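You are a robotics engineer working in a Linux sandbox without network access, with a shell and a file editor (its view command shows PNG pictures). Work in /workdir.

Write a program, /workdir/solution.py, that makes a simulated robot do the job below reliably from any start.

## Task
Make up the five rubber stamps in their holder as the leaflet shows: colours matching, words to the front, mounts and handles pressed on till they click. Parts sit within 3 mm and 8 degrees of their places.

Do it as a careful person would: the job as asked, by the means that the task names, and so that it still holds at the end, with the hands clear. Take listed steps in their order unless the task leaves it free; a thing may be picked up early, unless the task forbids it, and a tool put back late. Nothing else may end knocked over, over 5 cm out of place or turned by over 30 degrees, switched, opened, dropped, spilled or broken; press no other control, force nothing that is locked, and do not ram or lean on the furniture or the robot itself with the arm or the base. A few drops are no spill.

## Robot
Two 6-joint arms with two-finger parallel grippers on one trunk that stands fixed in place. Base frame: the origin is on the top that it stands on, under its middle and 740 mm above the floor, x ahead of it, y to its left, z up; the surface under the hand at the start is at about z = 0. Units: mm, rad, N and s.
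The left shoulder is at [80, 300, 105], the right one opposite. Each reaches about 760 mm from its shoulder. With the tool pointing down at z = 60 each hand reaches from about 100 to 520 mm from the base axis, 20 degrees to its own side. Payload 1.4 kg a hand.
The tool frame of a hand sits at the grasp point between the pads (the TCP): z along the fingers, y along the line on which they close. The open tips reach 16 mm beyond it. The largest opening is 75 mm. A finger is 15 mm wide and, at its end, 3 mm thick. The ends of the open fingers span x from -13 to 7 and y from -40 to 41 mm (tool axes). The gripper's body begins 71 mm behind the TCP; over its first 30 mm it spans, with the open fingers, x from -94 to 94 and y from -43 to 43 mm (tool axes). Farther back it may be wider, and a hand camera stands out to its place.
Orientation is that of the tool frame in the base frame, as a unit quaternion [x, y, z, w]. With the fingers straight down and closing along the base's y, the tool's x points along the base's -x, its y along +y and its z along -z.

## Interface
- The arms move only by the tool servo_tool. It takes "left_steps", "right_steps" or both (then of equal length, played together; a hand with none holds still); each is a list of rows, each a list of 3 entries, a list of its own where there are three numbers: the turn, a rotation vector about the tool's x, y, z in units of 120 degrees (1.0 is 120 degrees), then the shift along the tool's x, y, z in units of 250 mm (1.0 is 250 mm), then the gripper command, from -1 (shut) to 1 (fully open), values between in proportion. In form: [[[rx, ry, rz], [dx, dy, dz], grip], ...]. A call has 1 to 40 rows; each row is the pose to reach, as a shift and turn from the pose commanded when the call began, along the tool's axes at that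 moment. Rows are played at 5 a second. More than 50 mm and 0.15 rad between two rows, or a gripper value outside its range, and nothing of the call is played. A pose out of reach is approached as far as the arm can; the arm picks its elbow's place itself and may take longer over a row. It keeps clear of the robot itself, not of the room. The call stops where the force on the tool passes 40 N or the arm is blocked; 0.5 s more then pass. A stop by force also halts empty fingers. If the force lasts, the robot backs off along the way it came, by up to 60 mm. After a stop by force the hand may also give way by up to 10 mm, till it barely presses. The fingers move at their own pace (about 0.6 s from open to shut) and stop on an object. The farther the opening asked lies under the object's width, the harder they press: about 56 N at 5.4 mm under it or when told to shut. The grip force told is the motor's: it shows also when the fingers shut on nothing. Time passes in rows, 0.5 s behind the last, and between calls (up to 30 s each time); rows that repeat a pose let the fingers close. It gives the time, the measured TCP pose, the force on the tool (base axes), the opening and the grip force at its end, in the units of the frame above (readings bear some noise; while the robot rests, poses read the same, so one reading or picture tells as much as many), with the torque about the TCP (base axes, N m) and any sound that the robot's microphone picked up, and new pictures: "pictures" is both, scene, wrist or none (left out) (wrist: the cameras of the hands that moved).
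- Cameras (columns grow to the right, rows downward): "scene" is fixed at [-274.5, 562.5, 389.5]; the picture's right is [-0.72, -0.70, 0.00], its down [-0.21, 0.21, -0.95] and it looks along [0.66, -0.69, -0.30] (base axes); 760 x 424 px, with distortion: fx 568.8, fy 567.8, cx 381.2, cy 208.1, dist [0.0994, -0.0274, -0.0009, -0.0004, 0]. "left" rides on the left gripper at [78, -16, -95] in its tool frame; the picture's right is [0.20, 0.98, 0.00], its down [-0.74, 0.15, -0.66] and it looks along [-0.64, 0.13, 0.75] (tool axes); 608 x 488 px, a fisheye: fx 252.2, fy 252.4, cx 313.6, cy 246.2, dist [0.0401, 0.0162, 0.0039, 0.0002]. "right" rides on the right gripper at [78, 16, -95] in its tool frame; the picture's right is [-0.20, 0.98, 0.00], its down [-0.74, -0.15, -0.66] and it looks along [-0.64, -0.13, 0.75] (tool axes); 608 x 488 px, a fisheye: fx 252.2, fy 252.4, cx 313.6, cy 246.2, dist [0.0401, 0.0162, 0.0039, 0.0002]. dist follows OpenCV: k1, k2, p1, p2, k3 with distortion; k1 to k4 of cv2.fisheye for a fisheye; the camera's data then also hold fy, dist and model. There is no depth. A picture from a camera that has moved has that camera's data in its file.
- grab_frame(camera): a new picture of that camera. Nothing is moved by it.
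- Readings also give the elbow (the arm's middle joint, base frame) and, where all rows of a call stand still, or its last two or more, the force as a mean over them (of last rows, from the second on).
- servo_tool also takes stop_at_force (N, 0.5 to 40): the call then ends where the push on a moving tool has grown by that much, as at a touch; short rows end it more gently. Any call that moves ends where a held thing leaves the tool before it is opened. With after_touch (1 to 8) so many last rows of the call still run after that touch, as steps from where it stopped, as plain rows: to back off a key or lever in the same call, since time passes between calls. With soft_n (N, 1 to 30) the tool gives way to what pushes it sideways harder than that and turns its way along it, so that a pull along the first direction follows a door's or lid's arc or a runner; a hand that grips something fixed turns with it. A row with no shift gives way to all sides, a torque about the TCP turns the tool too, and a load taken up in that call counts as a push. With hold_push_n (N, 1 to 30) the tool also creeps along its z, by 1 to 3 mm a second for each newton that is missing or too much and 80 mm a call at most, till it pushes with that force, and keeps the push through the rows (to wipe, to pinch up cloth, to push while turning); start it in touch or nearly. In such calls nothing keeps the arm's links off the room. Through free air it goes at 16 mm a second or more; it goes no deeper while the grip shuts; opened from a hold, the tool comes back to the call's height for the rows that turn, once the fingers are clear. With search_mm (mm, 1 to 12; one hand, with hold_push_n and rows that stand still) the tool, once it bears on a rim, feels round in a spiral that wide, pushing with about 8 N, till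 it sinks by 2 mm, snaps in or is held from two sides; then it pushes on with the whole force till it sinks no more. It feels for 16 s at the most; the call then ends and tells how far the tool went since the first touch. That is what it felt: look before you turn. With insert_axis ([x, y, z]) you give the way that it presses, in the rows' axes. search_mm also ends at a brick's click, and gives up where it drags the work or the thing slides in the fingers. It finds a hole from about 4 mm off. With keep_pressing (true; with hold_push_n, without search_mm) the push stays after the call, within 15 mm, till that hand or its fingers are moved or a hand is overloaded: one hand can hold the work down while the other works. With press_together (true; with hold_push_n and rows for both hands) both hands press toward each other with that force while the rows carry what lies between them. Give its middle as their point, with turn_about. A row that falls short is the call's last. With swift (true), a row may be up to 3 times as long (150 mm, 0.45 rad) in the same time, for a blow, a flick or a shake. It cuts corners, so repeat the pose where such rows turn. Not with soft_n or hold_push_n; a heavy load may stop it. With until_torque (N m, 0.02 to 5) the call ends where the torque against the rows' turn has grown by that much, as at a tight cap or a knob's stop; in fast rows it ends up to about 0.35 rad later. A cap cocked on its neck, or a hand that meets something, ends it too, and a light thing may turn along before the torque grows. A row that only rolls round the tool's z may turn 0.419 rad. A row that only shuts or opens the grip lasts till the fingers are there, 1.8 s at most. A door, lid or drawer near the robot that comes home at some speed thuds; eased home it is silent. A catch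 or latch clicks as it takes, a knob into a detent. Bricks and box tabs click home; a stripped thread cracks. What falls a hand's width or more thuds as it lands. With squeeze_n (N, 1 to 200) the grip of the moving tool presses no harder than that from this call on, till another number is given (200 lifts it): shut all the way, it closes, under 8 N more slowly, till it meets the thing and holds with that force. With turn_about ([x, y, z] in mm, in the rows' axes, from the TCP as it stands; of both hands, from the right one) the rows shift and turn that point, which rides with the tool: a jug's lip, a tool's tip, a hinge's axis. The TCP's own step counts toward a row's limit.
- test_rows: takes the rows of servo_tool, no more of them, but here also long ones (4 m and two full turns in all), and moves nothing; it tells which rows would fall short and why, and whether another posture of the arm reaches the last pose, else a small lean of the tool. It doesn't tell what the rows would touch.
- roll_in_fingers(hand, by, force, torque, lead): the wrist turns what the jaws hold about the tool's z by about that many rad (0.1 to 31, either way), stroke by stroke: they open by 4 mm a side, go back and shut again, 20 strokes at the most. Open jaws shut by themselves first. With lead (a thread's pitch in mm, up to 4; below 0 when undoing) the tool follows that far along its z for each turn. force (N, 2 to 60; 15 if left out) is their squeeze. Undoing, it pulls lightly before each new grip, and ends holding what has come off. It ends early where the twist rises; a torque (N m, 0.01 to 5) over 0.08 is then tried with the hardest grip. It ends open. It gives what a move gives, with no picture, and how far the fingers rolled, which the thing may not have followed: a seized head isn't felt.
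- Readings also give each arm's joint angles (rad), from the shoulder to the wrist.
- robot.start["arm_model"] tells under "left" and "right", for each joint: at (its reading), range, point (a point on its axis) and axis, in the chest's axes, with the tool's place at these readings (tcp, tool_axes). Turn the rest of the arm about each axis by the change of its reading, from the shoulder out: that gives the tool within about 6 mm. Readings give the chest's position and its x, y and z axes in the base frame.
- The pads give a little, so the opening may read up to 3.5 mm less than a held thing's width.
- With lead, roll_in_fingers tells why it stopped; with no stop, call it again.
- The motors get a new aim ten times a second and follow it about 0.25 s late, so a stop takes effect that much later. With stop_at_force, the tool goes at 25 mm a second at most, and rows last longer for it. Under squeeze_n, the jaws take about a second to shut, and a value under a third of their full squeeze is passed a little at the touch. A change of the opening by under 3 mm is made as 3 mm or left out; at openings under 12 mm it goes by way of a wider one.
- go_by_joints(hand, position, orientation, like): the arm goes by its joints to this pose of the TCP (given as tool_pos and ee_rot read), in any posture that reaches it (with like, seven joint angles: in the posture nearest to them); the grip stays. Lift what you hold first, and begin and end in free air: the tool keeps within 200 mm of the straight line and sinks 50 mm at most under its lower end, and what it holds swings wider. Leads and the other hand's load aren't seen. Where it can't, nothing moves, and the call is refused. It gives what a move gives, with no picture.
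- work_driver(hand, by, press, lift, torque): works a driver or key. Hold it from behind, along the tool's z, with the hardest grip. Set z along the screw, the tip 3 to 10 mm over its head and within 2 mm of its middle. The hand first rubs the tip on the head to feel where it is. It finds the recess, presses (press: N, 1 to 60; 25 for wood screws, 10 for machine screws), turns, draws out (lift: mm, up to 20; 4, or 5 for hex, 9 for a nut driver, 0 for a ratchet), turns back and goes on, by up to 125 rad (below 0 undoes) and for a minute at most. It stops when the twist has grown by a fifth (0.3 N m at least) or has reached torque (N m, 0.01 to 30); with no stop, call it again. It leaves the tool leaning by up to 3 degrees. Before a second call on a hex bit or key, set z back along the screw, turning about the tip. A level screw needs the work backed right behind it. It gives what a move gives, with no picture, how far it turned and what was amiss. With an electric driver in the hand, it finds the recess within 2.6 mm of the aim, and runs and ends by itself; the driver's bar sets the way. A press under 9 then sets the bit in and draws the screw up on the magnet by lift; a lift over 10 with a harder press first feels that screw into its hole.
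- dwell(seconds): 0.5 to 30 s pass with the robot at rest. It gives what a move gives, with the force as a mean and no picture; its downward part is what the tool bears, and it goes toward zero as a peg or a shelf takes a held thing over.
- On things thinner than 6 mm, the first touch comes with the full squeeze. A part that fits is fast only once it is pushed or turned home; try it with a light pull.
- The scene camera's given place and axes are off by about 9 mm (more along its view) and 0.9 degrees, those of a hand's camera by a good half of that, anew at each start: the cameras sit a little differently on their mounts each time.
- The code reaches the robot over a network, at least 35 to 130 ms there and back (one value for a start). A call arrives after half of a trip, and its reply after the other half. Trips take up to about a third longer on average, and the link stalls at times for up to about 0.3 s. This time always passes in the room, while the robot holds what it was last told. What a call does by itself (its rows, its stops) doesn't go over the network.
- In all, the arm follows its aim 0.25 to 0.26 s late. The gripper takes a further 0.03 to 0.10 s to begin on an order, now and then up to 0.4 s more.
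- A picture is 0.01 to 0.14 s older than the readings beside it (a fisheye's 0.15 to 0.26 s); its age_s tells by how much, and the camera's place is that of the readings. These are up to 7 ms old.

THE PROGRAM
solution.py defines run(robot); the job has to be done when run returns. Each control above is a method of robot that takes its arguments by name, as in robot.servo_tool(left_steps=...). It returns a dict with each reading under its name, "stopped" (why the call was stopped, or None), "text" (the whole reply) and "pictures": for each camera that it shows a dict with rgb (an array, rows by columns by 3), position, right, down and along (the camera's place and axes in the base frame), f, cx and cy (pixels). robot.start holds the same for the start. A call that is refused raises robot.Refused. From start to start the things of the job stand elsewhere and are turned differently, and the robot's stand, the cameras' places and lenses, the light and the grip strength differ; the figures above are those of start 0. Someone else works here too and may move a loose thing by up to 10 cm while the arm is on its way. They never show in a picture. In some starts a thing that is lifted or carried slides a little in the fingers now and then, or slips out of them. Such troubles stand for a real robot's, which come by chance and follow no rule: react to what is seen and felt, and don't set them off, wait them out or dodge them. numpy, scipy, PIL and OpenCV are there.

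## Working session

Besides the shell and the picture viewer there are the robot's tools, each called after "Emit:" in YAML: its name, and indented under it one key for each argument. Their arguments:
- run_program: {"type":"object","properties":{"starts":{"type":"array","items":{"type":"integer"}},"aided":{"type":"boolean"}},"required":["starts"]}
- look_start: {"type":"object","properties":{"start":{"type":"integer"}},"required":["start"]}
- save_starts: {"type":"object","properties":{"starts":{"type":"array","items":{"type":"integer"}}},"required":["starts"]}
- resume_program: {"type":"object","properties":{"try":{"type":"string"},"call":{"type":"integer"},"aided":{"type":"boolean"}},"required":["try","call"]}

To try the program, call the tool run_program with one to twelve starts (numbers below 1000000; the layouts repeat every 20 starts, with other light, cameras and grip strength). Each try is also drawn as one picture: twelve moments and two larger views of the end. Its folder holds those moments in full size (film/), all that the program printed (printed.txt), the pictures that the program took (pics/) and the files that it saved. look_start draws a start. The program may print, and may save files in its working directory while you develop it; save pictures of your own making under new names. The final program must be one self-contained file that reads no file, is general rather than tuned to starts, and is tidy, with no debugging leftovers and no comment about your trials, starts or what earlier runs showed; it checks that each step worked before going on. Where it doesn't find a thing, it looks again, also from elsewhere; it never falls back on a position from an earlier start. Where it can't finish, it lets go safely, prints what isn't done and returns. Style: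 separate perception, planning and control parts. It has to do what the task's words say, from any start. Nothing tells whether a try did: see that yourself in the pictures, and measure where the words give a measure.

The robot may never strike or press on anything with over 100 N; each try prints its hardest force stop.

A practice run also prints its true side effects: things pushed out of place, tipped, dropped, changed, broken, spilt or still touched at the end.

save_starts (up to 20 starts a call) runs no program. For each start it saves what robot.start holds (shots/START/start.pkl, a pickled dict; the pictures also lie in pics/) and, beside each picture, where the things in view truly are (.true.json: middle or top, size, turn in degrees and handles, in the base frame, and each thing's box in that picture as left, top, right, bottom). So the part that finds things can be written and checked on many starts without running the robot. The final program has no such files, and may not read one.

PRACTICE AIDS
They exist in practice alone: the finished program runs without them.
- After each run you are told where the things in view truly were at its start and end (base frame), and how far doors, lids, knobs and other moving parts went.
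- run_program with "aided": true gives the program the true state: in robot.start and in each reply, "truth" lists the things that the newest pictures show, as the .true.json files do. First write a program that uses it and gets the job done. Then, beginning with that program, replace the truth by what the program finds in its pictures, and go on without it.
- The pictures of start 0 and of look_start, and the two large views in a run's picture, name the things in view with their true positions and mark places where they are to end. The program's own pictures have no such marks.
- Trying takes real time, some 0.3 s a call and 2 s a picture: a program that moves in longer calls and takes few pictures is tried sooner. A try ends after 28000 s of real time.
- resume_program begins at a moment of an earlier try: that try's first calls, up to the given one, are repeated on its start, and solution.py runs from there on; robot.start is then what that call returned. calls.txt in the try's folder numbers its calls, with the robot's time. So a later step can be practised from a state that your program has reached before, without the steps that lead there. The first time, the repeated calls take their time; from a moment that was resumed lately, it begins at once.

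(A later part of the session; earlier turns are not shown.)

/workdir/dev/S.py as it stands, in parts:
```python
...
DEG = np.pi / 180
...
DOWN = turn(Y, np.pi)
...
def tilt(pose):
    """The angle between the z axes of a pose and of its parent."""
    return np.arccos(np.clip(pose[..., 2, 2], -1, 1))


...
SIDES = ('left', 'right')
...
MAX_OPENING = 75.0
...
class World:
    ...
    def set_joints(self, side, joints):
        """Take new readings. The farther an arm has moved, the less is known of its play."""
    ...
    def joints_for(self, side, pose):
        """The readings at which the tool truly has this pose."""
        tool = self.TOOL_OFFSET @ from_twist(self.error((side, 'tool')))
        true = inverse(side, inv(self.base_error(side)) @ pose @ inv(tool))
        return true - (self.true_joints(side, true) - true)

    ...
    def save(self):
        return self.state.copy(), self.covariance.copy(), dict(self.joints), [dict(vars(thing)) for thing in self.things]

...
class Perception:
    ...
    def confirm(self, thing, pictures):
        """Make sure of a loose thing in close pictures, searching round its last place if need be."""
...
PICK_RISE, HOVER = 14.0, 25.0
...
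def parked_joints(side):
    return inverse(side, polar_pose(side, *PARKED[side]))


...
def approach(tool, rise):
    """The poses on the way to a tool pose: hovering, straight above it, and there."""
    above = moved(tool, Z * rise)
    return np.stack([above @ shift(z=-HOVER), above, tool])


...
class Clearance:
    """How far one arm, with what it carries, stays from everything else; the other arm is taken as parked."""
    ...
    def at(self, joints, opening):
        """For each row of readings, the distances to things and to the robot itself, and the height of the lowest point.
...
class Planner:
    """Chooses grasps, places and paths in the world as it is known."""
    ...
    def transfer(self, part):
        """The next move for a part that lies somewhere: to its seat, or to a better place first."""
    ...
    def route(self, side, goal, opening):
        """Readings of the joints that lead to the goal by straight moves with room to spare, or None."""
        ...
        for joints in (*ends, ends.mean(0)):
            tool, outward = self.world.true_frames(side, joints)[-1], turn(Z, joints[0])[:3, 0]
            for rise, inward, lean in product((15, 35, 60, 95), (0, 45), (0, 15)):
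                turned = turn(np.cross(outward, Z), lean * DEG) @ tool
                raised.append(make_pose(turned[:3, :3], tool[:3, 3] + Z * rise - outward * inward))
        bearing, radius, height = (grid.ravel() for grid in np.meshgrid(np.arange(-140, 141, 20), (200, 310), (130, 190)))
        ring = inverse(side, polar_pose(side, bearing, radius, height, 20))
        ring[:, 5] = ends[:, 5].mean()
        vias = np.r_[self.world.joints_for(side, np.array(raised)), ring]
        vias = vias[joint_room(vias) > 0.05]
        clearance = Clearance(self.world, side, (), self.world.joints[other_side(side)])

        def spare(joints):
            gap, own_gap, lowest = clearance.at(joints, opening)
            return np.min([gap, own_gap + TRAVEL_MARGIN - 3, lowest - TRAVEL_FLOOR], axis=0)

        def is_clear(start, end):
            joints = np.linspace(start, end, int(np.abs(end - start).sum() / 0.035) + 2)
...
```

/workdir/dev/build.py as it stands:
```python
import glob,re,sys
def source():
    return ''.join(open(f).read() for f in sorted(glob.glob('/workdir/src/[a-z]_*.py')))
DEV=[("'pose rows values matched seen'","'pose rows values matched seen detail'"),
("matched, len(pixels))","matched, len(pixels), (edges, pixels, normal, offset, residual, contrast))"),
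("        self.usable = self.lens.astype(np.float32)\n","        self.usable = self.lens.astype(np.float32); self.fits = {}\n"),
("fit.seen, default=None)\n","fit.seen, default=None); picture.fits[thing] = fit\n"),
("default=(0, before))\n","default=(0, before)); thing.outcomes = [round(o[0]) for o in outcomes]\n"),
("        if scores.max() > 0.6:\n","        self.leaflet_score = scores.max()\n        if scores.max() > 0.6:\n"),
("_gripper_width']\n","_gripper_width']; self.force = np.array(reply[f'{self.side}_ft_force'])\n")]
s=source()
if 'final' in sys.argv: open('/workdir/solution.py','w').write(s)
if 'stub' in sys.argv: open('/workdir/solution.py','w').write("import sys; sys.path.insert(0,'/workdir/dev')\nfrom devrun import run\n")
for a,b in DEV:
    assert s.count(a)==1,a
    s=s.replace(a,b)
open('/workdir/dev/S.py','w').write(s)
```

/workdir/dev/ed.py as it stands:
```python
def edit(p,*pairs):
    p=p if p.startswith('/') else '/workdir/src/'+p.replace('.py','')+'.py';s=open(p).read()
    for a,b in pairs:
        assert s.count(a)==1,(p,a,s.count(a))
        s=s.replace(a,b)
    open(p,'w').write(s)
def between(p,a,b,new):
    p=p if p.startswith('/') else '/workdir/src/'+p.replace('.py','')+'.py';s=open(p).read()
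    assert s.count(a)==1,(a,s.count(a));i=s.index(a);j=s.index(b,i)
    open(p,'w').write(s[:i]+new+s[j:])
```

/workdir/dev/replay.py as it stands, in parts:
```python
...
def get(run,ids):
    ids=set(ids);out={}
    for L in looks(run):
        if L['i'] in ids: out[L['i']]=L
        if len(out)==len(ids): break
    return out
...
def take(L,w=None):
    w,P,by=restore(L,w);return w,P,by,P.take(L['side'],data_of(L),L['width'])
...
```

```bash
cd /workdir/dev; export OMP_NUM_THREADS=1; cat > t90.py <<'E'
from replay import *
L=get('032_start113',[36])[36]
w,P,by,pic=take(L);part=by['yellow die'];print(P.confirm(part,[pic]))
pl=Planner(w)
for s in SIDES: w.set_joints(s,parked_joints(s))
np.set_printoptions(precision=2,suppress=True)
for k in range(7):
    t0=time.time();t=pl.transfer(part)
    if t is None: print('none');break
    pose=approach(w.pose(part)@t.hold,PICK_RISE)[0];j=w.joints_for(t.side,pose)
    c=Clearance(w,t.side).at(j[None],MAX_OPENING)
    t1=time.time();r=pl.route(t.side,j,MAX_OPENING)
    print(k,t.side,'cost %.1f'%t.cost,'onto',t.onto and t.onto.name,'lean %.0f'%(tilt(pose@DOWN)/DEG),j,np.ravel(c),'route',None if r is None else len(r),'%.0fs %.0fs'%(t1-t0,time.time()-t1),flush=True)
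    w.barred[t.side].append(j)
E
timeout 570 python t90.py
```

```text
True
0 left cost 10.6 onto holder lean 30 [-1.75  0.45  1.54  0.75  1.19 -0.72] [45.59 15.38 43.24] route None 1s 12s
1 left cost 20.6 onto None lean 37 [-1.77  0.41  1.65  0.58  1.11 -0.69] [35.51  3.42 39.72] route None 1s 9s
2 left cost 25.5 onto None lean 30 [-1.79  0.52  1.42  0.94  1.07 -1.07] [38.77  5.2  41.54] route 2 1s 0s
none
```

```bash
cd /workdir; python - <<'E'
import sys; sys.path.insert(0,'dev')
from ed import *
edit('g_planning',("""        vias = np.r_[self.world.joints_for(side, np.array(raised)), ring]
""","""        raised = self.world.joints_for(side, np.array(raised))
        vias = np.r_[raised, raised[::5] + 0.3 * np.eye(6)[0], raised[::5] - 0.3 * np.eye(6)[0], ring]
"""))
E
python dev/build.py; cd dev; export OMP_NUM_THREADS=1; timeout 570 python t90.py
```

```text
True
0 left cost 10.6 onto holder lean 30 [-1.75  0.45  1.54  0.75  1.19 -0.72] [45.59 15.38 43.24] route 3 1s 4s
1 left cost 20.6 onto None lean 37 [-1.77  0.41  1.65  0.58  1.11 -0.69] [35.51  3.42 39.72] route 3 1s 3s
2 left cost 25.5 onto None lean 30 [-1.79  0.52  1.42  0.94  1.07 -1.07] [38.77  5.2  41.54] route 2 1s 0s
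none
```

```bash
cd /workdir; grep -n "== white die" -A12 runs/035_start135/log.txt | cut -c1-170 | head -34; for f in runs/03[0-5]*/log.txt; do grep -H -B3 "did not close" $f | grep -E "grip (left|right)|gripped|SETBACK|down" | cut -c6-150; done | head -40
```

```text
85:== white die call 255 t 0 real 689
86-  look 45 r view<look_closely dw:21/33 L:8/20
87-  located white die [127.1 245.1   5.5] tilt 0 head -115 False [-43, 6, -19, -14]
88-  look 46 l pick dw:28/28
89-  grip left [141. 236.  24.] lean 30 w 34.0 hold [-0.  16.  23.7] room 0.32
90-  down 2.9>2.9 1.8>1.9 0.4>0.4
91-  look 47 l grip dw:28/28
92-  gripped 32.9 inhand [ 0.   0.8 -0.4  0.2 -0.   0. ]
93-  look 48 l check_hold<check_hold dw:18/18 H:47/68 R:41/44 db:31/35 hr:39/56 hy:51/51
94-    before  after  inhand [-0.1  0.7 -0.3  0.1 -0.1  0.2] w 32.9
95-  let_go None [186.3  55.   -0.3] clicks 0
96:== white die call 292 t 477 real 718
97-  look 49 r pick H:127/148 dw:30/30 R:76/82 L:4/13 db:29/40 dr:39/39 hy:13/27 hw:33/41
98-  grip right [187.  55.  22.] lean 0 w 34.0 hold [ 0.   0.  22.3] room 0.40
99-  down 3.9>3.9 1.9>1.9 1.9>1.8 -0.4>-0.5
100-  look 50 r grip dw:27/30 H:101/123 R:77/83 db:35/40 dr:39/39 hr:14/16 hy:38/54 hw:30/38
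101-  !! SETBACK white die the fingers did not close on it as they should
102:== white die call 317 t 517 real 735
103-  look 51 r view<look_closely dw:0/32 R:54/65 L:12/28 hr:44/56 hy:38/56 hw:32/38
104-  look 52 l view<look_closely H:50/56 dw:32/34 R:48/52 L:23/33 db:21/21 hr:34/37 hy:28/30 hw:24/24
105-  located white die [276.3  72.6   5.5] tilt 0 head -60 False [-4, -6, -7, -8, -28]
106-  look 53 r pick H:69/83 dw:29/30 R:44/60 L:15/21 hb:25/27 hr:41/58 hy:27/46 hw:32/32
107-  grip right [275.  72.  23.] lean 7 w 34.0 hold [-0.  -1.3 23.1] room 0.41
108-  down 4.7>4.6 1.2>1.2 0.5>0.5
109-  look 54 r grip dw:37/38 H:25/34 R:45/59 L:11/21 hb:20/20 hr:37/54 hy:24/36 hw:25/25
110-  gripped 32.9 inhand [ 0.  -0.2 -0.4 -0.4  0.1  0. ]
111-  look 55 r check_hold<check_hold dw:23/25 H:101/131 R:79/88 L:7/24 dr:33/45 dg:35/36 dy:35/39 mg:58/69 my:71/78 mw:48/77 hb:50/54 hw:48/54
112-    before [ 2.6 -1.1 42.3  0.4 -0.3  0. ] after [ 2.7 -0.2 42.4  0.6 -0.6 -0. ] inhand [-0.2 -0.4 -0.6 -0.3 -0.2  0.2] w 32.9
113-  look 56 r check_hold<check_hold dw:24/25 H:74/111 R:66/75 L:5/12 dr:8/26 dg:22/36 dy:33/42 mb:31/42 mg:58/69 my:57/66 mw:59/76 hb:45/54 hy:37/48 hw:37/50
114-    before [-0.9  0.4  7.8  0.2 -0.   0.4] after [-0.1  0.7  8.1  0.4  0.   0.2] inhand [-0.2 -0.5 -0.5 -0.1 -0.2  0.1] w 32.9
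035_start135/log.txt-  grip right [187.  55.  22.] lean 0 w 34.0 hold [ 0.   0.  22.3] room 0.40
035_start135/log.txt-  down 3.9>3.9 1.9>1.9 1.9>1.8 -0.4>-0.5
035_start135/log.txt:  !! SETBACK white die the fingers did not close on it as they should
```

```bash
cd /workdir; python dev/build.py stub; cat dev/inject.json; echo
```

```text
{}
```

Emit:
run_program:
  starts: [173,160,180,156,157,158,159,164]

```text
start 173: the program ran to its end; ended at 1207 s after 746 calls; force stops 0; side effects: none; picture: runs/038_start173/film.png
truly, at the start (base frame, mm): stamp holder middle [258.0, -131.0, 10.0], turned -44.0 degrees; blue stamp die middle [133.0, 122.0, 8.0], turned -81.0 degrees; red stamp die middle [150.0, 221.0, 8.0], turned 19.0 degrees; green stamp die middle [263.0, 70.0, 8.0], turned -17.0 degrees; yellow stamp die middle [14.0, -161.0, 8.0], turned -60.0 degrees; white stamp die middle [-85.0, 164.0, 8.0], turned -13.0 degrees; received stamp mount middle [487.0, -192.0, 9.0], turned -28.0 degrees; blue stamp handle middle [360.0, -124.0, 35.0], turned -45.0 degrees; urgent stamp mount middle [580.0, -292.0, 9.0], turned -37.0 degrees; red stamp handle middle [228.0, 8.0, 35.0], turned -45.0 degrees; copy stamp mount middle [282.0, -294.0, 9.0], turned -41.0 degrees; green stamp handle middle [404.0, -168.0, 35.0], turned -45.0 degrees; paid stamp mount middle [517.0, -319.0, 9.0], turned 138.0 degrees; yellow stamp handle middle [272.0, -36.0, 35.0], turned -45.0 degrees; void stamp mount middle [450.0, -470.0, 9.0], turned 24.0 degrees; white stamp handle middle [316.0, -80.0, 35.0], turned -45.0 degrees
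truly, at the end (base frame, mm): stamp holder middle [258.0, -131.0, 10.0], turned -44.0 degrees; blue stamp die middle [168.0, -42.0, 24.0], turned -45.0 degrees; red stamp die middle [221.0, -93.0, 24.0], turned -44.0 degrees; green stamp die middle [269.0, -141.0, 24.0], turned -44.0 degrees; yellow stamp die middle [316.0, -187.0, 24.0], turned -44.0 degrees; white stamp die middle [356.0, -227.0, 24.0], turned -44.0 degrees; received stamp mount middle [168.0, -42.0, 35.0], turned -45.0 degrees; blue stamp handle middle [168.0, -42.0, 63.0], turned -15.0 degrees; urgent stamp mount middle [221.0, -93.0, 35.0], turned -44.0 degrees; copy stamp mount middle [269.0, -141.0, 35.0], turned -44.0 degrees; green stamp handle middle [269.0, -141.0, 63.0], turned 46.0 degrees; paid stamp mount middle [316.0, -187.0, 35.0], turned -45.0 degrees; yellow stamp handle middle [316.0, -187.0, 63.0], turned 31.0 degrees; void stamp mount middle [356.0, -227.0, 35.0], turned -45.0 degrees; white stamp handle middle [356.0, -227.0, 63.0], turned -45.0 degrees; leaflet middle [467.0, 71.0, 133.0], turned -45.0 degrees
All five stamps are made up.
real 1019 calls 746 looks 118

start 160: the program ran to its end; ended at 1216 s after 745 calls; force stops 0; side effects: none; picture: runs/038_start160/film.png
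truly, at the start (base frame, mm): stamp holder middle [271.0, -198.0, 10.0], turned -79.0 degrees; blue stamp die middle [309.0, 81.0, 8.0], turned -158.0 degrees; red stamp die middle [294.0, 266.0, 8.0], turned -77.0 degrees; green stamp die middle [417.0, 156.0, 8.0], turned 70.0 degrees; yellow stamp die middle [530.0, 87.0, 8.0], turned 134.0 degrees; white stamp die middle [166.0, 36.0, 8.0], turned 140.0 degrees; received stamp mount middle [480.0, -498.0, 9.0], turned -151.0 degrees; blue stamp handle middle [434.0, -303.0, 35.0], turned -98.0 degrees; urgent stamp mount middle [452.0, -612.0, 9.0], turned -113.0 degrees; red stamp handle middle [458.0, -19.0, 11.0], turned 113.0 degrees; copy stamp mount middle [334.0, -483.0, 9.0], turned 118.0 degrees; green stamp handle middle [425.0, -364.0, 35.0], turned -98.0 degrees; paid stamp mount middle [396.0, -439.0, 9.0], turned -102.0 degrees; yellow stamp handle middle [450.0, -180.0, 35.0], turned -98.0 degrees; void stamp mount middle [216.0, -471.0, 9.0], turned -68.0 degrees; white stamp handle middle [442.0, -241.0, 35.0], turned -98.0 degrees
truly, at the end (base frame, mm): stamp holder middle [271.0, -198.0, 10.0], turned -79.0 degrees; blue stamp die middle [247.0, -74.0, 24.0], turned -78.0 degrees; red stamp die middle [262.0, -147.0, 24.0], turned -79.0 degrees; green stamp die middle [274.0, -214.0, 24.0], turned -79.0 degrees; yellow stamp die middle [286.0, -275.0, 24.0], turned -79.0 degrees; white stamp die middle [298.0, -334.0, 24.0], turned -79.0 degrees; received stamp mount middle [247.0, -74.0, 35.0], turned -79.0 degrees; blue stamp handle middle [247.0, -74.0, 63.0], turned -34.0 degrees; urgent stamp mount middle [262.0, -147.0, 35.0], turned -79.0 degrees; red stamp handle middle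 [262.0, -147.0, 63.0], turned 157.0 degrees; copy stamp mount middle [274.0, -214.0, 35.0], turned -78.0 degrees; green stamp handle middle [274.0, -214.0, 63.0], turned -33.0 degrees; paid stamp mount middle [286.0, -275.0, 35.0], turned -80.0 degrees; yellow stamp handle middle [286.0, -275.0, 63.0], turned -49.0 degrees; void stamp mount middle [298.0, -334.0, 35.0], turned -79.0 degrees; white stamp handle middle [298.0, -334.0, 63.0], turned -139.0 degrees
All five stamps are made up.
real 1046 calls 745 looks 122

start 180: the program ran to its end; ended at 2378 s after 1320 calls; force stops 0; side effects: none; picture: runs/038_start180/film.png
truly, at the start (base frame, mm): stamp holder middle [271.0, -198.0, 10.0], turned -79.0 degrees; blue stamp die middle [309.0, 81.0, 8.0], turned -158.0 degrees; red stamp die middle [294.0, 266.0, 8.0], turned -77.0 degrees; green stamp die middle [417.0, 156.0, 8.0], turned 70.0 degrees; yellow stamp die middle [530.0, 87.0, 8.0], turned 134.0 degrees; white stamp die middle [166.0, 36.0, 8.0], turned 140.0 degrees; received stamp mount middle [480.0, -498.0, 9.0], turned -151.0 degrees; blue stamp handle middle [434.0, -303.0, 35.0], turned -98.0 degrees; urgent stamp mount middle [452.0, -612.0, 9.0], turned -113.0 degrees; red stamp handle middle [458.0, -19.0, 11.0], turned 113.0 degrees; copy stamp mount middle [334.0, -483.0, 9.0], turned 118.0 degrees; green stamp handle middle [425.0, -364.0, 35.0], turned -98.0 degrees; paid stamp mount middle [396.0, -439.0, 9.0], turned -102.0 degrees; yellow stamp handle middle [450.0, -180.0, 35.0], turned -98.0 degrees; void stamp mount middle [216.0, -471.0, 9.0], turned -68.0 degrees; white stamp handle middle [442.0, -241.0, 35.0], turned -98.0 degrees
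truly, at the end (base frame, mm): stamp holder middle [271.0, -198.0, 10.0], turned -79.0 degrees; red stamp die middle [262.0, -146.0, 24.0], turned -79.0 degrees; green stamp die middle [275.0, -214.0, 24.0], turned -79.0 degrees; yellow stamp die middle [287.0, -276.0, 24.0], turned -79.0 degrees; white stamp die middle [298.0, -333.0, 24.0], turned -79.0 degrees; received stamp mount middle [247.0, -73.0, 35.0], turned -79.0 degrees; blue stamp handle middle [247.0, -73.0, 63.0], turned -49.0 degrees; urgent stamp mount middle [262.0, -146.0, 35.0], turned -79.0 degrees; copy stamp mount middle [275.0, -214.0, 35.0], turned -78.0 degrees; green stamp handle middle [275.0, -214.0, 63.0], turned 11.0 degrees; paid stamp mount middle [287.0, -276.0, 35.0], turned -79.0 degrees; yellow stamp handle middle [287.0, -276.0, 63.0], turned -64.0 degrees; void stamp mount middle [298.0, -333.0, 35.0], turned -79.0 degrees; white stamp handle middle [298.0, -333.0, 63.0], turned -124.0 degrees; handle block middle [441.0, -241.0, 8.0], turned -98.0 degrees; leaflet middle [608.0, -193.0, 133.0], turned -91.0 degrees
red handle: it does not go in
red handle: it does not go in
red handle: it does not go in
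red handle: it does not go in
red handle: it does not go in
red handle: it does not go in
red handle: it does not go in
red handle: it does not go in
All five stamps are made up.
real 1559 calls 1320 looks 207

start 156: the program ran to its end; ended at 1255 s after 784 calls; force stops 0; side effects: none; picture: runs/038_start156/film.png
truly, at the start (base frame, mm): stamp holder middle [317.0, -217.0, 10.0], turned -40.0 degrees; blue stamp die middle [106.0, 66.0, 8.0], turned 35.0 degrees; red stamp die middle [335.0, -6.0, 8.0], turned -58.0 degrees; green stamp die middle [311.0, 201.0, 8.0], turned -91.0 degrees; yellow stamp die middle [213.0, -235.0, 8.0], turned 131.0 degrees; white stamp die middle [160.0, -26.0, 8.0], turned 87.0 degrees; received stamp mount middle [587.0, -396.0, 9.0], turned -78.0 degrees; blue stamp handle middle [431.0, -194.0, 35.0], turned -45.0 degrees; urgent stamp mount middle [703.0, -310.0, 9.0], turned 130.0 degrees; red stamp handle middle [299.0, -63.0, 35.0], turned -45.0 degrees; copy stamp mount middle [450.0, -420.0, 9.0], turned -3.0 degrees; green stamp handle middle [474.0, -238.0, 35.0], turned -45.0 degrees; paid stamp mount middle [569.0, -280.0, 9.0], turned -115.0 degrees; yellow stamp handle middle [343.0, -107.0, 35.0], turned -45.0 degrees; void stamp mount middle [448.0, -513.0, 9.0], turned -152.0 degrees; white stamp handle middle [387.0, -151.0, 35.0], turned -45.0 degrees
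truly, at the end (base frame, mm): stamp holder middle [317.0, -217.0, 10.0], turned -40.0 degrees; blue stamp die middle [220.0, -137.0, 24.0], turned -40.0 degrees; red stamp die middle [276.0, -184.0, 24.0], turned -40.0 degrees; green stamp die middle [329.0, -228.0, 24.0], turned -40.0 degrees; yellow stamp die middle [378.0, -268.0, 24.0], turned -40.0 degrees; white stamp die middle [423.0, -305.0, 24.0], turned -39.0 degrees; received stamp mount middle [220.0, -137.0, 35.0], turned -39.0 degrees; blue stamp handle middle [220.0, -137.0, 63.0], turned -24.0 degrees; urgent stamp mount middle [276.0, -184.0, 35.0], turned -40.0 degrees; red stamp handle middle [276.0, -184.0, 63.0], turned -160.0 degrees; copy stamp mount middle [329.0, -228.0, 35.0], turned -40.0 degrees; green stamp handle middle [329.0, -228.0, 63.0], turned 20.0 degrees; paid stamp mount middle [378.0, -268.0, 35.0], turned -39.0 degrees; yellow stamp handle middle [378.0, -268.0, 63.0], turned -84.0 degrees; void stamp mount middle [423.0, -305.0, 35.0], turned -39.0 degrees; white stamp handle middle [423.0, -305.0, 63.0], turned -23.0 degrees
All five stamps are made up.
real 1018 calls 784 looks 122

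start 157: the program ran to its end; ended at 1297 s after 779 calls; force stops 0; side effects: none; picture: runs/038_start157/film.png
truly, at the start (base frame, mm): stamp holder middle [325.0, -244.0, 10.0], turned -86.0 degrees; blue stamp die middle [214.0, -140.0, 8.0], turned 86.0 degrees; red stamp die middle [226.0, 34.0, 8.0], turned -172.0 degrees; green stamp die middle [536.0, 36.0, 8.0], turned 64.0 degrees; yellow stamp die middle [328.0, 158.0, 8.0], turned 163.0 degrees; white stamp die middle [483.0, -102.0, 8.0], turned 90.0 degrees; received stamp mount middle [459.0, -494.0, 9.0], turned 158.0 degrees; blue stamp handle middle [414.0, -331.0, 35.0], turned -92.0 degrees; urgent stamp mount middle [539.0, -491.0, 9.0], turned 35.0 degrees; red stamp handle middle [447.0, 10.0, 11.0], turned 23.0 degrees; copy stamp mount middle [242.0, -496.0, 9.0], turned -35.0 degrees; green stamp handle middle [412.0, -393.0, 35.0], turned -92.0 degrees; paid stamp mount middle [329.0, -532.0, 9.0], turned -99.0 degrees; yellow stamp handle middle [418.0, -207.0, 35.0], turned -92.0 degrees; void stamp mount middle [369.0, -620.0, 9.0], turned -122.0 degrees; white stamp handle middle [416.0, -269.0, 35.0], turned -92.0 degrees
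truly, at the end (base frame, mm): stamp holder middle [325.0, -244.0, 10.0], turned -86.0 degrees; blue stamp die middle [317.0, -117.0, 24.0], turned -86.0 degrees; red stamp die middle [322.0, -191.0, 24.0], turned -86.0 degrees; green stamp die middle [326.0, -260.0, 24.0], turned -86.0 degrees; yellow stamp die middle [330.0, -323.0, 24.0], turned -86.0 degrees; white stamp die middle [334.0, -382.0, 24.0], turned -86.0 degrees; received stamp mount middle [317.0, -117.0, 35.0], turned -86.0 degrees; blue stamp handle middle [317.0, -117.0, 63.0], turned -86.0 degrees; urgent stamp mount middle [322.0, -191.0, 35.0], turned -86.0 degrees; red stamp handle middle [322.0, -191.0, 63.0], turned -112.0 degrees; copy stamp mount middle [326.0, -260.0, 35.0], turned -86.0 degrees; green stamp handle middle [326.0, -260.0, 63.0], turned 124.0 degrees; paid stamp mount middle [330.0, -323.0, 35.0], turned -86.0 degrees; yellow stamp handle middle [330.0, -323.0, 63.0], turned 79.0 degrees; void stamp mount middle [334.0, -382.0, 35.0], turned -86.0 degrees; white stamp handle middle [334.0, -382.0, 63.0], turned 94.0 degrees
All five stamps are made up.
real 1080 calls 779 looks 125

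start 158: the program ran to its end; ended at 1206 s after 725 calls; force stops 0; side effects: none; picture: runs/038_start158/film.png
truly, at the start (base frame, mm): stamp holder middle [323.0, -234.0, 10.0], turned -44.0 degrees; red stamp die middle [191.0, 114.0, 8.0], turned -122.0 degrees; green stamp die middle [371.0, -32.0, 8.0], turned 150.0 degrees; yellow stamp die middle [1.0, 141.0, 8.0], turned -173.0 degrees; white stamp die middle [92.0, 122.0, 8.0], turned -124.0 degrees; received stamp mount middle [557.0, -277.0, 9.0], turned -73.0 degrees; blue stamp handle middle [415.0, -176.0, 35.0], turned -41.0 degrees; urgent stamp mount middle [591.0, -368.0, 9.0], turned -42.0 degrees; red stamp handle middle [274.0, -54.0, 35.0], turned -41.0 degrees; copy stamp mount middle [471.0, -415.0, 9.0], turned -33.0 degrees; green stamp handle middle [462.0, -216.0, 35.0], turned -41.0 degrees; paid stamp mount middle [513.0, -340.0, 9.0], turned 124.0 degrees; yellow stamp handle middle [321.0, -95.0, 35.0], turned -41.0 degrees; void stamp mount middle [424.0, -483.0, 9.0], turned -26.0 degrees; white stamp handle middle [368.0, -135.0, 35.0], turned -41.0 degrees; handle block middle [368.0, -135.0, 8.0], turned -41.0 degrees
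truly, at the end (base frame, mm): stamp holder middle [323.0, -234.0, 10.0], turned -44.0 degrees; blue stamp die middle [231.0, -146.0, 24.0], turned -44.0 degrees; red stamp die middle [285.0, -197.0, 24.0], turned -44.0 degrees; green stamp die middle [334.0, -245.0, 24.0], turned -44.0 degrees; yellow stamp die middle [380.0, -288.0, 24.0], turned -44.0 degrees; white stamp die middle [422.0, -329.0, 24.0], turned -44.0 degrees; received stamp mount middle [231.0, -146.0, 35.0], turned -44.0 degrees; blue stamp handle middle [231.0, -146.0, 63.0], turned 76.0 degrees; urgent stamp mount middle [285.0, -197.0, 35.0], turned -43.0 degrees; red stamp handle middle [285.0, -197.0, 63.0], turned -164.0 degrees; copy stamp mount middle [334.0, -245.0, 35.0], turned -44.0 degrees; green stamp handle middle [334.0, -245.0, 63.0], turned -44.0 degrees; paid stamp mount middle [380.0, -288.0, 35.0], turned -44.0 degrees; yellow stamp handle middle [380.0, -288.0, 63.0], turned -149.0 degrees; void stamp mount middle [422.0, -329.0, 35.0], turned -44.0 degrees; white stamp handle middle [422.0, -329.0, 63.0], turned 136.0 degrees
All five stamps are made up.
real 979 calls 725 looks 119

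start 159: the program ran to its end; ended at 1520 s after 881 calls; force stops 0; side effects: none; picture: runs/038_start159/film.png
truly, at the start (base frame, mm): stamp holder middle [211.0, -170.0, 10.0], turned 141.0 degrees; blue stamp die middle [158.0, 143.0, 8.0], turned 14.0 degrees; red stamp die middle [339.0, 3.0, 8.0], turned -56.0 degrees; green stamp die middle [428.0, -60.0, 8.0], turned -130.0 degrees; yellow stamp die middle [240.0, 166.0, 8.0], turned 30.0 degrees; white stamp die middle [88.0, 72.0, 8.0], turned -90.0 degrees; received stamp mount middle [608.0, -154.0, 9.0], turned -153.0 degrees; blue stamp handle middle [359.0, -115.0, 35.0], turned -40.0 degrees; urgent stamp mount middle [601.0, -314.0, 9.0], turned -27.0 degrees; red stamp handle middle [216.0, 4.0, 35.0], turned -40.0 degrees; copy stamp mount middle [366.0, -343.0, 9.0], turned 86.0 degrees; green stamp handle middle [523.0, -118.0, 11.0], turned 24.0 degrees; paid stamp mount middle [507.0, -240.0, 9.0], turned -33.0 degrees; yellow stamp handle middle [264.0, -36.0, 35.0], turned -40.0 degrees; void stamp mount middle [513.0, -355.0, 9.0], turned 179.0 degrees; white stamp handle middle [311.0, -75.0, 35.0], turned -40.0 degrees
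truly, at the end (base frame, mm): stamp holder middle [211.0, -170.0, 10.0], turned 141.0 degrees; blue stamp die middle [309.0, -250.0, 24.0], turned 141.0 degrees; red stamp die middle [251.0, -203.0, 24.0], turned 141.0 degrees; green stamp die middle [198.0, -159.0, 24.0], turned 141.0 degrees; yellow stamp die middle [149.0, -120.0, 24.0], turned 141.0 degrees; received stamp mount middle [309.0, -250.0, 35.0], turned 141.0 degrees; blue stamp handle middle [309.0, -250.0, 63.0], turned -69.0 degrees; urgent stamp mount middle [251.0, -203.0, 35.0], turned 141.0 degrees; red stamp handle middle [251.0, -203.0, 63.0], turned -99.0 degrees; copy stamp mount middle [198.0, -159.0, 35.0], turned 141.0 degrees; green stamp handle middle [198.0, -159.0, 63.0], turned -89.0 degrees; paid stamp mount middle [149.0, -120.0, 35.0], turned 142.0 degrees; yellow stamp handle middle [149.0, -120.0, 63.0], turned -69.0 degrees; void stamp mount middle [103.0, -83.0, 35.0], turned 141.0 degrees; white stamp handle middle [103.0, -83.0, 63.0], turned 22.0 degrees; leaflet middle [503.0, 107.0, 133.0], turned -45.0 degrees
red die: it has moved
yellow die: it slipped out of the fingers
green handle: it does not go in
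All five stamps are made up.
real 1209 calls 881 looks 140

start 164: the program ran to its end; ended at 1206 s after 730 calls; force stops 0; side effects: none; picture: runs/038_start164/film.png
truly, at the start (base frame, mm): stamp holder middle [334.0, -194.0, 10.0], turned -92.0 degrees; blue stamp die middle [502.0, 78.0, 8.0], turned 72.0 degrees; red stamp die middle [236.0, -108.0, 8.0], turned -4.0 degrees; green stamp die middle [440.0, 12.0, 8.0], turned -116.0 degrees; yellow stamp die middle [434.0, 161.0, 8.0], turned -108.0 degrees; white stamp die middle [246.0, 124.0, 8.0], turned -121.0 degrees; received stamp mount middle [505.0, -510.0, 9.0], turned -93.0 degrees; blue stamp handle middle [424.0, -325.0, 35.0], turned -89.0 degrees; urgent stamp mount middle [412.0, -629.0, 9.0], turned -100.0 degrees; red stamp handle middle [419.0, -139.0, 35.0], turned -89.0 degrees; copy stamp mount middle [274.0, -499.0, 9.0], turned -153.0 degrees; green stamp handle middle [425.0, -387.0, 35.0], turned -89.0 degrees; paid stamp mount middle [366.0, -512.0, 9.0], turned -78.0 degrees; yellow stamp handle middle [421.0, -201.0, 35.0], turned -89.0 degrees; void stamp mount middle [314.0, -600.0, 9.0], turned -179.0 degrees; white stamp handle middle [422.0, -263.0, 35.0], turned -89.0 degrees
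truly, at the end (base frame, mm): stamp holder middle [334.0, -194.0, 10.0], turned -92.0 degrees; blue stamp die middle [340.0, -66.0, 24.0], turned -92.0 degrees; red stamp die middle [337.0, -141.0, 24.0], turned -92.0 degrees; green stamp die middle [334.0, -209.0, 24.0], turned -92.0 degrees; yellow stamp die middle [332.0, -272.0, 24.0], turned -92.0 degrees; white stamp die middle [328.0, -331.0, 24.0], turned -92.0 degrees; received stamp mount middle [340.0, -66.0, 35.0], turned -92.0 degrees; blue stamp handle middle [340.0, -66.0, 63.0], turned -137.0 degrees; urgent stamp mount middle [337.0, -141.0, 35.0], turned -93.0 degrees; red stamp handle middle [337.0, -141.0, 63.0], turned -63.0 degrees; copy stamp mount middle [334.0, -209.0, 35.0], turned -92.0 degrees; green stamp handle middle [334.0, -209.0, 63.0], turned -77.0 degrees; paid stamp mount middle [332.0, -272.0, 35.0], turned -93.0 degrees; yellow stamp handle middle [332.0, -272.0, 63.0], turned -2.0 degrees; void stamp mount middle [328.0, -331.0, 35.0], turned -92.0 degrees; white stamp handle middle [328.0, -331.0, 63.0], turned -152.0 degrees
All five stamps are made up.
real 929 calls 730 looks 117
```

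```bash
cd /workdir
n=$(grep -n "== red handle" runs/038_start180/log.txt | head -1 | cut -d: -f1); tail -n +$n runs/038_start180/log.txt | sed -E 's/ (H|R|L|d[brgyw]|m[bgyw]|h[bgyw]):[0-9]+\/[0-9]+//g; s/ +/ /g' | cut -c1-150 | head -75
```

```text
== red handle call 581 t 0 real 921
 look 96 r pick hr:31/35
 grip right [449. -41. 22.] lean 44 w 26.6 hold [-6.6 -0. 52.1] room 1.05
 down 4.5>4.5 -0.0>-0.1
 look 97 r grip hr:24/28
 gripped 25.1 inhand [ 0.1 0.2 -0.3 0.1 -0. -0. ]
 look 98 r check_hold<check_hold hr:13/14 mr:18/19
 before [-15. -0.5 39.2 -0. -0. 0. ] after [-15.1 0.5 38.9 0.2 0.1 -0.2] inhand [ 0.3 0.2 -0.1 0.1 0. -0. ] w 25.1
 look 99 r check_hold<check_hold hr:14/14
 before [-0.1 0.3 13.8 0. -0.1 0.1] after [ 0.4 0.8 13.6 0.1 -0.2 0. ] inhand [ 0.3 0.2 -0. 0.1 -0. -0. ] w 25.1
 607 [ 2.1 1.5 9. 0.2 -0.6 -0.1] F [-1.6 -0.2 4.8] 
 608 [ 1.3 0.2 8.8 0.2 -0.6 -0.1] F [-1. 0.9 3.7] 
 609 [ 0.7 0.4 8.8 0.2 -0.6 -0.1] F [-1.5 0.3 3.5] 
 610 [ 0.9 -0.1 8.7 0.5 -0.8 -0. ] F [-1.4 0.8 3.7] 
 look 100 r check_hold<check_hold hr:14/14
 before [ 0.2 -1. 12.4 -0. -0.1 -0. ] after [ 0.5 -0.4 12.2 0.1 0.3 -0.2] inhand [ 0.5 0.2 0.1 0.2 0.4 -0. ] w 25.1
 615 [ 1.6 -0.6 8.7 0.1 -0.4 -0. ] F [-0.2 -1.1 3.6] 
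 616 [ 1.2 0.7 8.8 0.2 -0.5 -0. ] F [-0.6 0.3 3.6] 
 617 [ 1. 0.6 8.8 0.2 -0.8 0.1] F [-1.2 1.1 4.1] 
 618 [-0.2 0.4 8.5 0.3 -0.6 0. ] F [-0.6 -0.1 3.8] 
 619 [-0.4 -1. 8.6 0. -0.4 0.1] F [-0.8 0.3 3.1] 
 620 [ 0.3 -0.1 8.5 0.1 -0.6 0.3] F [-1.2 -0.2 2.8] 
 !! SETBACK red handle it does not go in
 look 101 r check_hold<check_hold hr:12/15 mr:62/81
 before [-143.1 -3.2 2.9 28.7 76.1 -33. ] after [-141.9 -4.2 2.6 28.5 76.3 -32.9] inhand [ 0.6 0.2 0.5 0.3 0.7 -0. ] w 25.1
 630 [-157.3 7.8 -28.8 28.1 76.8 -33. ] F [-1.2 -0.2 3. ] 
 let_go None [115.2 -87.4 6.7] clicks 0
== red handle call 634 t 1091 real 972
 look 102 r view<look_closely hr:51/61 mr:53/66
 located red handle [ 130.6 -112.7 12.1] tilt 81 head -58 False [282, 285, 285, 287, -29]
 look 103 r pick hr:34/34 mr:52/77
 grip right [ 140. -128. 22.] lean 44 w 26.6 hold [-6.6 0. 52. ] room 0.45
 down 3.3>3.3 1.4>1.4 0.8>0.8 0.3>0.3
 look 104 r grip hr:27/28 mr:15/20
 gripped 25.1 inhand [-0.8 0. -0.1 -0. 0.2 -0. ]
 look 105 r check_hold<check_hold hr:12/14 mr:18/19
 before [-16.3 -2.2 41.7 0. 0.3 0. ] after [-16.2 -0.8 41.5 0.4 0.3 -0.2] inhand [-0.7 -0. -0. -0. 0.3 -0. ] w 25.1
 look 106 r check_hold<check_hold hr:14/14
 before [ 0.7 0.1 14.3 0.1 -0.2 -0. ] after [ 0.8 0.5 14.2 0.2 -0.2 -0.1] inhand [-0.7 0. -0. 0. 0.3 -0. ] w 25.1
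 669 [ 1.7 0.3 9.2 0.2 -0.9 -0. ] F [-1.9 -0.2 3.7] 
 670 [ 1.2 0.6 9.1 0.3 -1.1 0.2] F [-0.4 -0.2 4.3] 
 671 [ 0.5 1. 9.1 0.3 -1. 0.1] F [-2. 0.2 4.6] 
 672 [ 0.6 0.5 9. 0.3 -0.7 -0. ] F [-0.9 -0.5 3.7] 
 look 107 r check_hold<check_hold hr:13/14
 before [-1.2 -0.4 12.4 0.1 0.4 -0.1] after [-1. 0.4 12.3 0.2 0.5 -0.2] inhand [-0.7 0. -0. 0.2 0.4 -0. ] w 25.1
 677 [ 1.4 1. 9.3 0.3 -0.9 0.1] F [-1.5 -0.4 5.1] 
 678 [ 1.4 0.4 9.3 0.1 -1. 0.1] F [-1. -0.3 2.9] 
 679 [ 0.8 0.1 9.1 0.1 -0.8 0. ] F [-2.7 0.1 4.3] 
 680 [ 0.8 -0.2 9.1 -0.1 -0.9 0.2] F [-0.8 -0.1 4. ] 
 681 [ 0.3 0.6 9. -0.1 -0.8 0.2] F [-0.9 0.4 2.9] 
 682 [-0.8 0.6 9.2 -0. -1.1 0.2] F [-0.8 0.4 4.4] 
 !! SETBACK red handle it does not go in
 look 108 r check_hold<check_hold hr:9/14 mr:65/77
 before [-145.4 -3.4 3.5 28.6 76.7 -33. ] after [-145.9 -3.3 3.8 28.5 76.7 -33. ] inhand [-0.7 0. -0. 0.2 0.5 -0. ] w 25.1
 691 [-157.8 8.5 -28.2 28.1 76.9 -33.6] F [ 0.5 -0.9 2.1] 
 let_go None [116. -86.8 6.9] clicks 0
== red handle call 695 t 1213 real 1026
 look 109 r view<look_closely hr:52/59 mr:55/66
 located red handle [ 132.5 -114.1 12. ] tilt 81 head -60 False [282, 285, 285, 287, -29]
 look 110 r pick hr:34/34 mr:66/78
 grip right [ 141. -129. 22.] lean 44 w 26.6 hold [-6.7 -0. 52. ] room 0.44
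 down 3.5>3.5 0.6>0.6
 look 111 r grip hr:26/28 mr:20/23
 gripped 25.1 inhand [ 0.6 -0. -0.2 -0. -0. -0. ]
 look 112 r check_hold<check_hold hr:13/14 mr:18/19
 before [-15. -1.2 40.2 0.1 0.1 0. ] after [-15.5 -0.2 39.7 0.4 -0.1 -0.3] inhand [ 0.3 -0. -0.1 0.1 -0.2 -0. ] w 25.1
 look 113 r check_hold<check_hold hr:13/13
 before [-0.2 -0.9 13.8 -0.2 -0.1 0.1] after [-0.1 -0.3 13.5 0. -0.2 0.1] inhand [ 0.3 -0. -0. 0.1 -0.2 -0. ] w 25.1
 723 [ 2.7 0.7 8.1 0.4 -0.6 -0.1] F [-2.8 -0.2 4.7] 
 724 [ 2. 0.6 8. 0.3 -0.7 -0.1] F [0.6 0. 2.8] 
 725 [ 1.6 0.2 7.8 0.3 -0.9 -0.2] F [-0.7 -0.2 2.7] 
 726 [-0.8 -0.5 7.8 0. -0.4 -0.1] F [-1. 0. 4.1] 
 look 114 r check_hold<check_hold hr:14/15
 before [-0.7 -0.8 12.5 -0. 0. -0.1] after [-0.2 -0. 12.5 0.1 0.2 -0.2] inhand [ 0.4 -0. 0.1 0.3 -0. -0. ] w 25.1
 731 [ 2.4 0.2 8.2 0.3 -0.8 -0.1] F [-1.8 -0.5 4.3] 
```

```bash
cd /workdir; n=$(grep -n "== red handle" runs/038_start180/log.txt | tail -1 | cut -d: -f1); tail -n +$n runs/038_start180/log.txt | sed -E 's/ +/ /g' | cut -c1-150 | head -24; grep -E "look (98|99|100) " runs/038_start180/log.txt; grep -c "grip right.*lean 44" runs/038_start180/log.txt; python - <<'E'
from PIL import Image
ims=[Image.open(f'/workdir/runs/038_start180/v{i:03d}.jpg').resize((760,475)) for i in (98,99)]
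m=Image.new('RGB',(1520,475))
for k,i in enumerate(ims): m.paste(i,(k*760,0))
m.save('/workdir/pics/m.png')
E
```

```text
== red handle call 1270 t 2295 real 1522
 look 199 r view<look_closely H:62/98 hr:51/61 R:61/64 L:17/17 dg:11/14 mb:27/29 mr:54/66 mg:45/60 my:29/39 hg:46/56
 located red handle [ 131.2 -112.1 12.1] tilt 81 head -62 False [282, 285, 285, 287, -29]
 look 200 r pick H:54/63 hr:34/34 db:20/33 dr:18/23 mb:46/51 mr:65/79 hb:28/42
 grip right [ 139. -128. 22.] lean 44 w 26.6 hold [-6.7 -0. 52. ] room 0.42
 down 2.6>2.6 1.3>1.3 0.6>0.6
 look 201 r grip hr:27/28 H:44/52 db:28/35 dr:23/23 mb:36/36 mr:19/23 hb:36/39
 gripped 25.1 inhand [-0.2 0.1 -0.1 0.1 0.2 0. ]
 look 202 r check_hold<check_hold hr:14/14 H:81/90 R:111/111 L:18/24 mr:20/21 mg:31/36 my:31/43 hb:20/25 hg:29/43 hy:51/60 hw:44/51
 before [-16.1 1.3 40.3 0.2 0.4 0. ] after [-16.4 3.1 40.9 0.4 0.1 0. ] inhand [-0.3 0.1 -0. 0.2 0.1 0. ] w 25.1
 look 203 r check_hold<check_hold hr:14/14 H:72/84 R:107/107 L:16/20 mg:32/36 my:29/40 hb:18/23 hg:28/41 hy:51/56 hw:33/37
 before [ 0.1 -0.5 12.8 -0.1 -0.1 0. ] after [ 0.1 0.1 12.8 -0.1 -0.2 0. ] inhand [-0.3 0.2 -0. 0.3 0.1 0. ] w 25.1
 1303 [-0.6 -0.6 4.2 -0.2 0. -0.1] F [-0.2 -0.2 0.4] 
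 1304 [ 0.1 -0.5 0.1 -0. -0.1 -0.1] F [0. 1. 1.7] 
 look 204 r has_entered H:74/82 R:101/101 L:15/19 mg:30/36 my:30/38 hb:22/28 hg:29/43 hy:52/56 hw:14/23 hr:15/15
 entered True
 seated [ 0.1 0.1 -0.2 0. -0.2 -0.2]
 call 1307 servo_tool None ['heard: snap']
 1307 [-2.5 -1.9 -4.3 -0.7 0.8 0. ] F [-0.5 -1.4 19. ] 
 1308 [ 1.1 -1.4 -0.5 -0.5 -0.3 0.1] F [-0.8 1. 0.6] 
 let_go red mount [ 261.4 -152.1 34. ] clicks 1
 look 205 r finish_part H:96/107 hr:24/28 R:119/119 L:19/25 mb:28/38 mr:17/23 mg:24/29 my:37/50 mw:11/13 hg:27/41 hy:48/56 hw:44/53
 check True [ 0.1 0. -0. 0.1 0.1 60. ]
== final inspect call 1314 t 0 real 1554
  look 98 r check_hold<check_hold hr:13/14 H:76/97 R:102/102 L:15/20 mr:18/19 mg:63/69 my:55/73 mw:55/62 hb:17/26 hy:50/58 hw:39/39
  look 99 r check_hold<check_hold hr:14/14 H:83/91 R:100/100 L:13/17 mg:62/69 my:59/73 mw:56/62 hb:18/23 hy:47/56 hw:31/31
  look 100 r check_hold<check_hold hr:14/14 H:79/91 R:99/99 L:12/16 mg:65/69 my:54/73 mw:58/62 hb:18/23 hy:47/56 hw:30/30
9
```

View /workdir/pics/m.png

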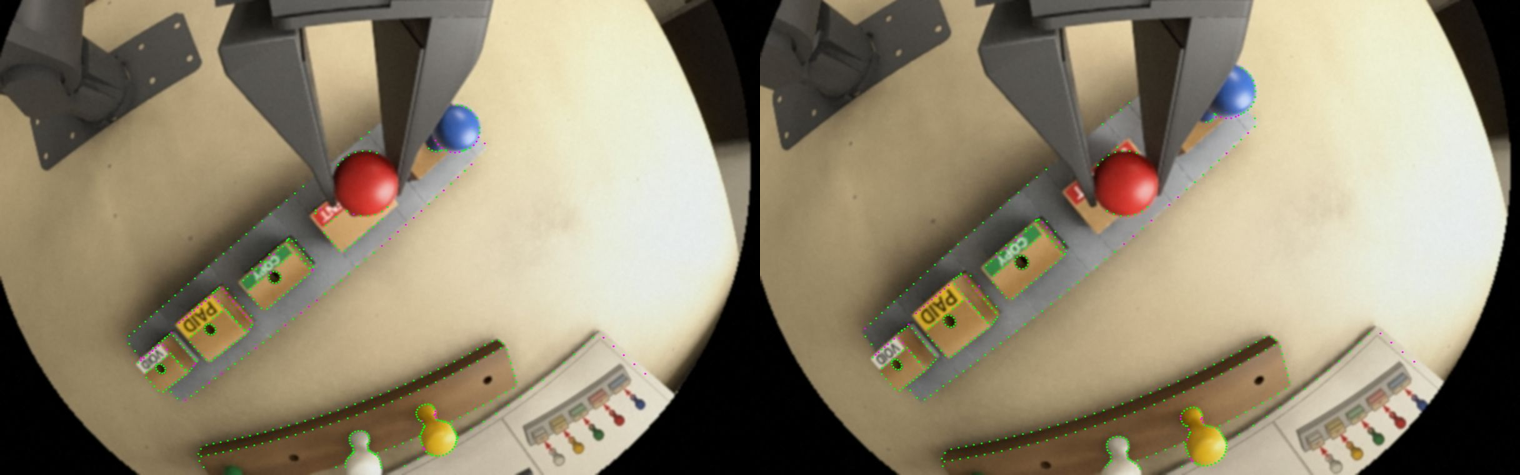

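```bash
cd /workdir/dev; cat tside.py; export OMP_NUM_THREADS=1; python tside.py 2>&1 | cut -c1-190 | tail -50
```

```text
import re,glob
for f in sorted(glob.glob('/workdir/runs/0[23]*/log.txt')):
    run=f.split('/')[3]
    if int(run[:3])<23: continue
    blocks=re.split(r'\n(?=== )',open(f).read())
    for b in blocks:
        if 'handle' not in b.split('\n')[0]: continue
        m=re.search(r'grip (\w+) .* lean (\d+) w [\d.]+ hold \[([^\]]*)\]',b)
        if not m: continue
        hold=[float(x) for x in m[3].split()]
        if abs(hold[0])<6 and abs(hold[1])<6: continue
        t=re.findall(r'\n\s+\d+ \[([^\]]*)\] F',b.split('seated')[0])
        zs=[float(x.split()[2]) for x in t]
        sb=re.findall(r'SETBACK \w+ \w+ (.*)',b)
        e=re.findall(r'check_hold h\w:(\d+/\d+)',b)
        print(run,b.split()[1],m[1][0],m[2],'n',len(zs),zs[:1],zs[-1:],e[:1],'snap' if 'snap' in b else '',sb)
027_start87 green r 44 n 0 [] [] []  ['the fingers did not get round it']
027_start87 green r 44 n 0 [] [] []  ['the fingers did not get round it']
027_start87 yellow r 44 n 0 [] [] []  ['the arm does not get there']
027_start87 yellow r 0 n 0 [] [] ['30/35']  []
027_start87 yellow r 37 n 6 [9.2] [0.9] ['34/42'] snap []
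027_start87 green r 44 n 0 [] [] []  ['the fingers did not get round it']
027_start87 green r 44 n 0 [] [] []  ['the fingers did not get round it']
027_start87 green r 44 n 0 [] [] []  ['the fingers did not get round it']
027_start87 green r 44 n 0 [] [] []  ['the fingers did not get round it']
027_start87 green r 44 n 0 [] [] []  ['the fingers did not get round it']
027_start87 green r 44 n 0 [] [] []  ['the fingers did not get round it']
027_start87 green r 44 n 0 [] [] []  ['the fingers did not get round it']
027_start87 green r 44 n 0 [] [] []  ['the fingers did not get round it']
027_start87 green r 44 n 0 [] [] []  ['the fingers did not get round it']
027_start87 green r 44 n 0 [] [] []  ['the fingers did not get round it']
027_start87 green r 44 n 0 [] [] []  ['the fingers did not get round it']
027_start87 green r 44 n 0 [] [] []  ['the fingers did not get round it']
027_start89 green r 9 n 0 [] [] ['27/29']  []
027_start89 green r 30 n 16 [9.7] [-26.8] ['32/39']  ['it does not go in']
027_start89 green r 37 n 2 [3.4] [1.4] ['12/14'] snap []
027_start93 red l 14 n 0 [] [] ['29/29']  []
027_start93 red r 44 n 3 [8.7] [0.3] ['12/13'] snap []
029_start107 green r 44 n 2 [4.7] [1.6] ['11/13'] snap []
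029_start80 red r 44 n 2 [3.2] [1.4] ['12/12'] snap []
029_start94 red r 37 n 2 [2.6] [1.6] ['15/15'] snap []
029_start97 red r 44 n 2 [4.2] [0.9] ['15/15'] snap []
029_start99 green r 44 n 2 [4.2] [2.2] ['11/14'] snap []
032_start124 green r 44 n 2 [3.1] [1.6] ['16/16'] snap []
032_start126 yellow r 44 n 2 [3.2] [1.7] ['13/13'] snap []
033_start114 red r 37 n 22 [9.7] [-0.4] ['15/18']  ['it does not click']
033_start114 red r 44 n 2 [2.7] [1.2] ['13/13'] snap []
033_start117 red r 44 n 2 [3.2] [0.7] ['13/14'] snap []
033_start119 green r 44 n 3 [8.0] [0.8] ['11/15'] snap []
033_start120 red r 44 n 2 [3.6] [0.9] ['13/14'] snap []
035_start127 green r 44 n 3 [10.0] [1.0] ['13/13'] snap []
035_start137 red r 44 n 2 [4.5] [0.9] ['14/14'] snap []
035_start139 green r 44 n 2 [3.9] [1.5] ['12/13'] snap []
038_start157 red r 44 n 2 [3.5] [0.8] ['14/14'] snap []
038_start159 green r 44 n 9 [11.2] [-24.3] ['13/15']  ['it does not go in']
038_start159 green r 44 n 2 [3.5] [1.1] ['13/13'] snap []
038_start160 red r 44 n 2 [3.6] [1.2] ['13/14'] snap []
038_start180 red r 44 n 11 [9.0] [-28.8] ['13/14']  ['it does not go in']
038_start180 red r 44 n 11 [9.2] [-28.2] ['12/14']  ['it does not go in']
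038_start180 red r 44 n 11 [8.1] [-28.4] ['13/14']  ['it does not go in']
038_start180 red r 44 n 11 [8.9] [-27.5] ['13/14']  ['it does not go in']
038_start180 red r 44 n 11 [9.1] [-28.0] ['14/14']  ['it does not go in']
038_start180 red r 44 n 11 [8.4] [-28.5] ['12/13']  ['it does not go in']
038_start180 red r 44 n 11 [9.1] [-27.8] ['12/12']  ['it does not go in']
038_start180 red r 44 n 11 [9.0] [-28.0] ['13/13']  ['it does not go in']
038_start180 red r 44 n 2 [4.2] [0.1] ['14/14'] snap []
```

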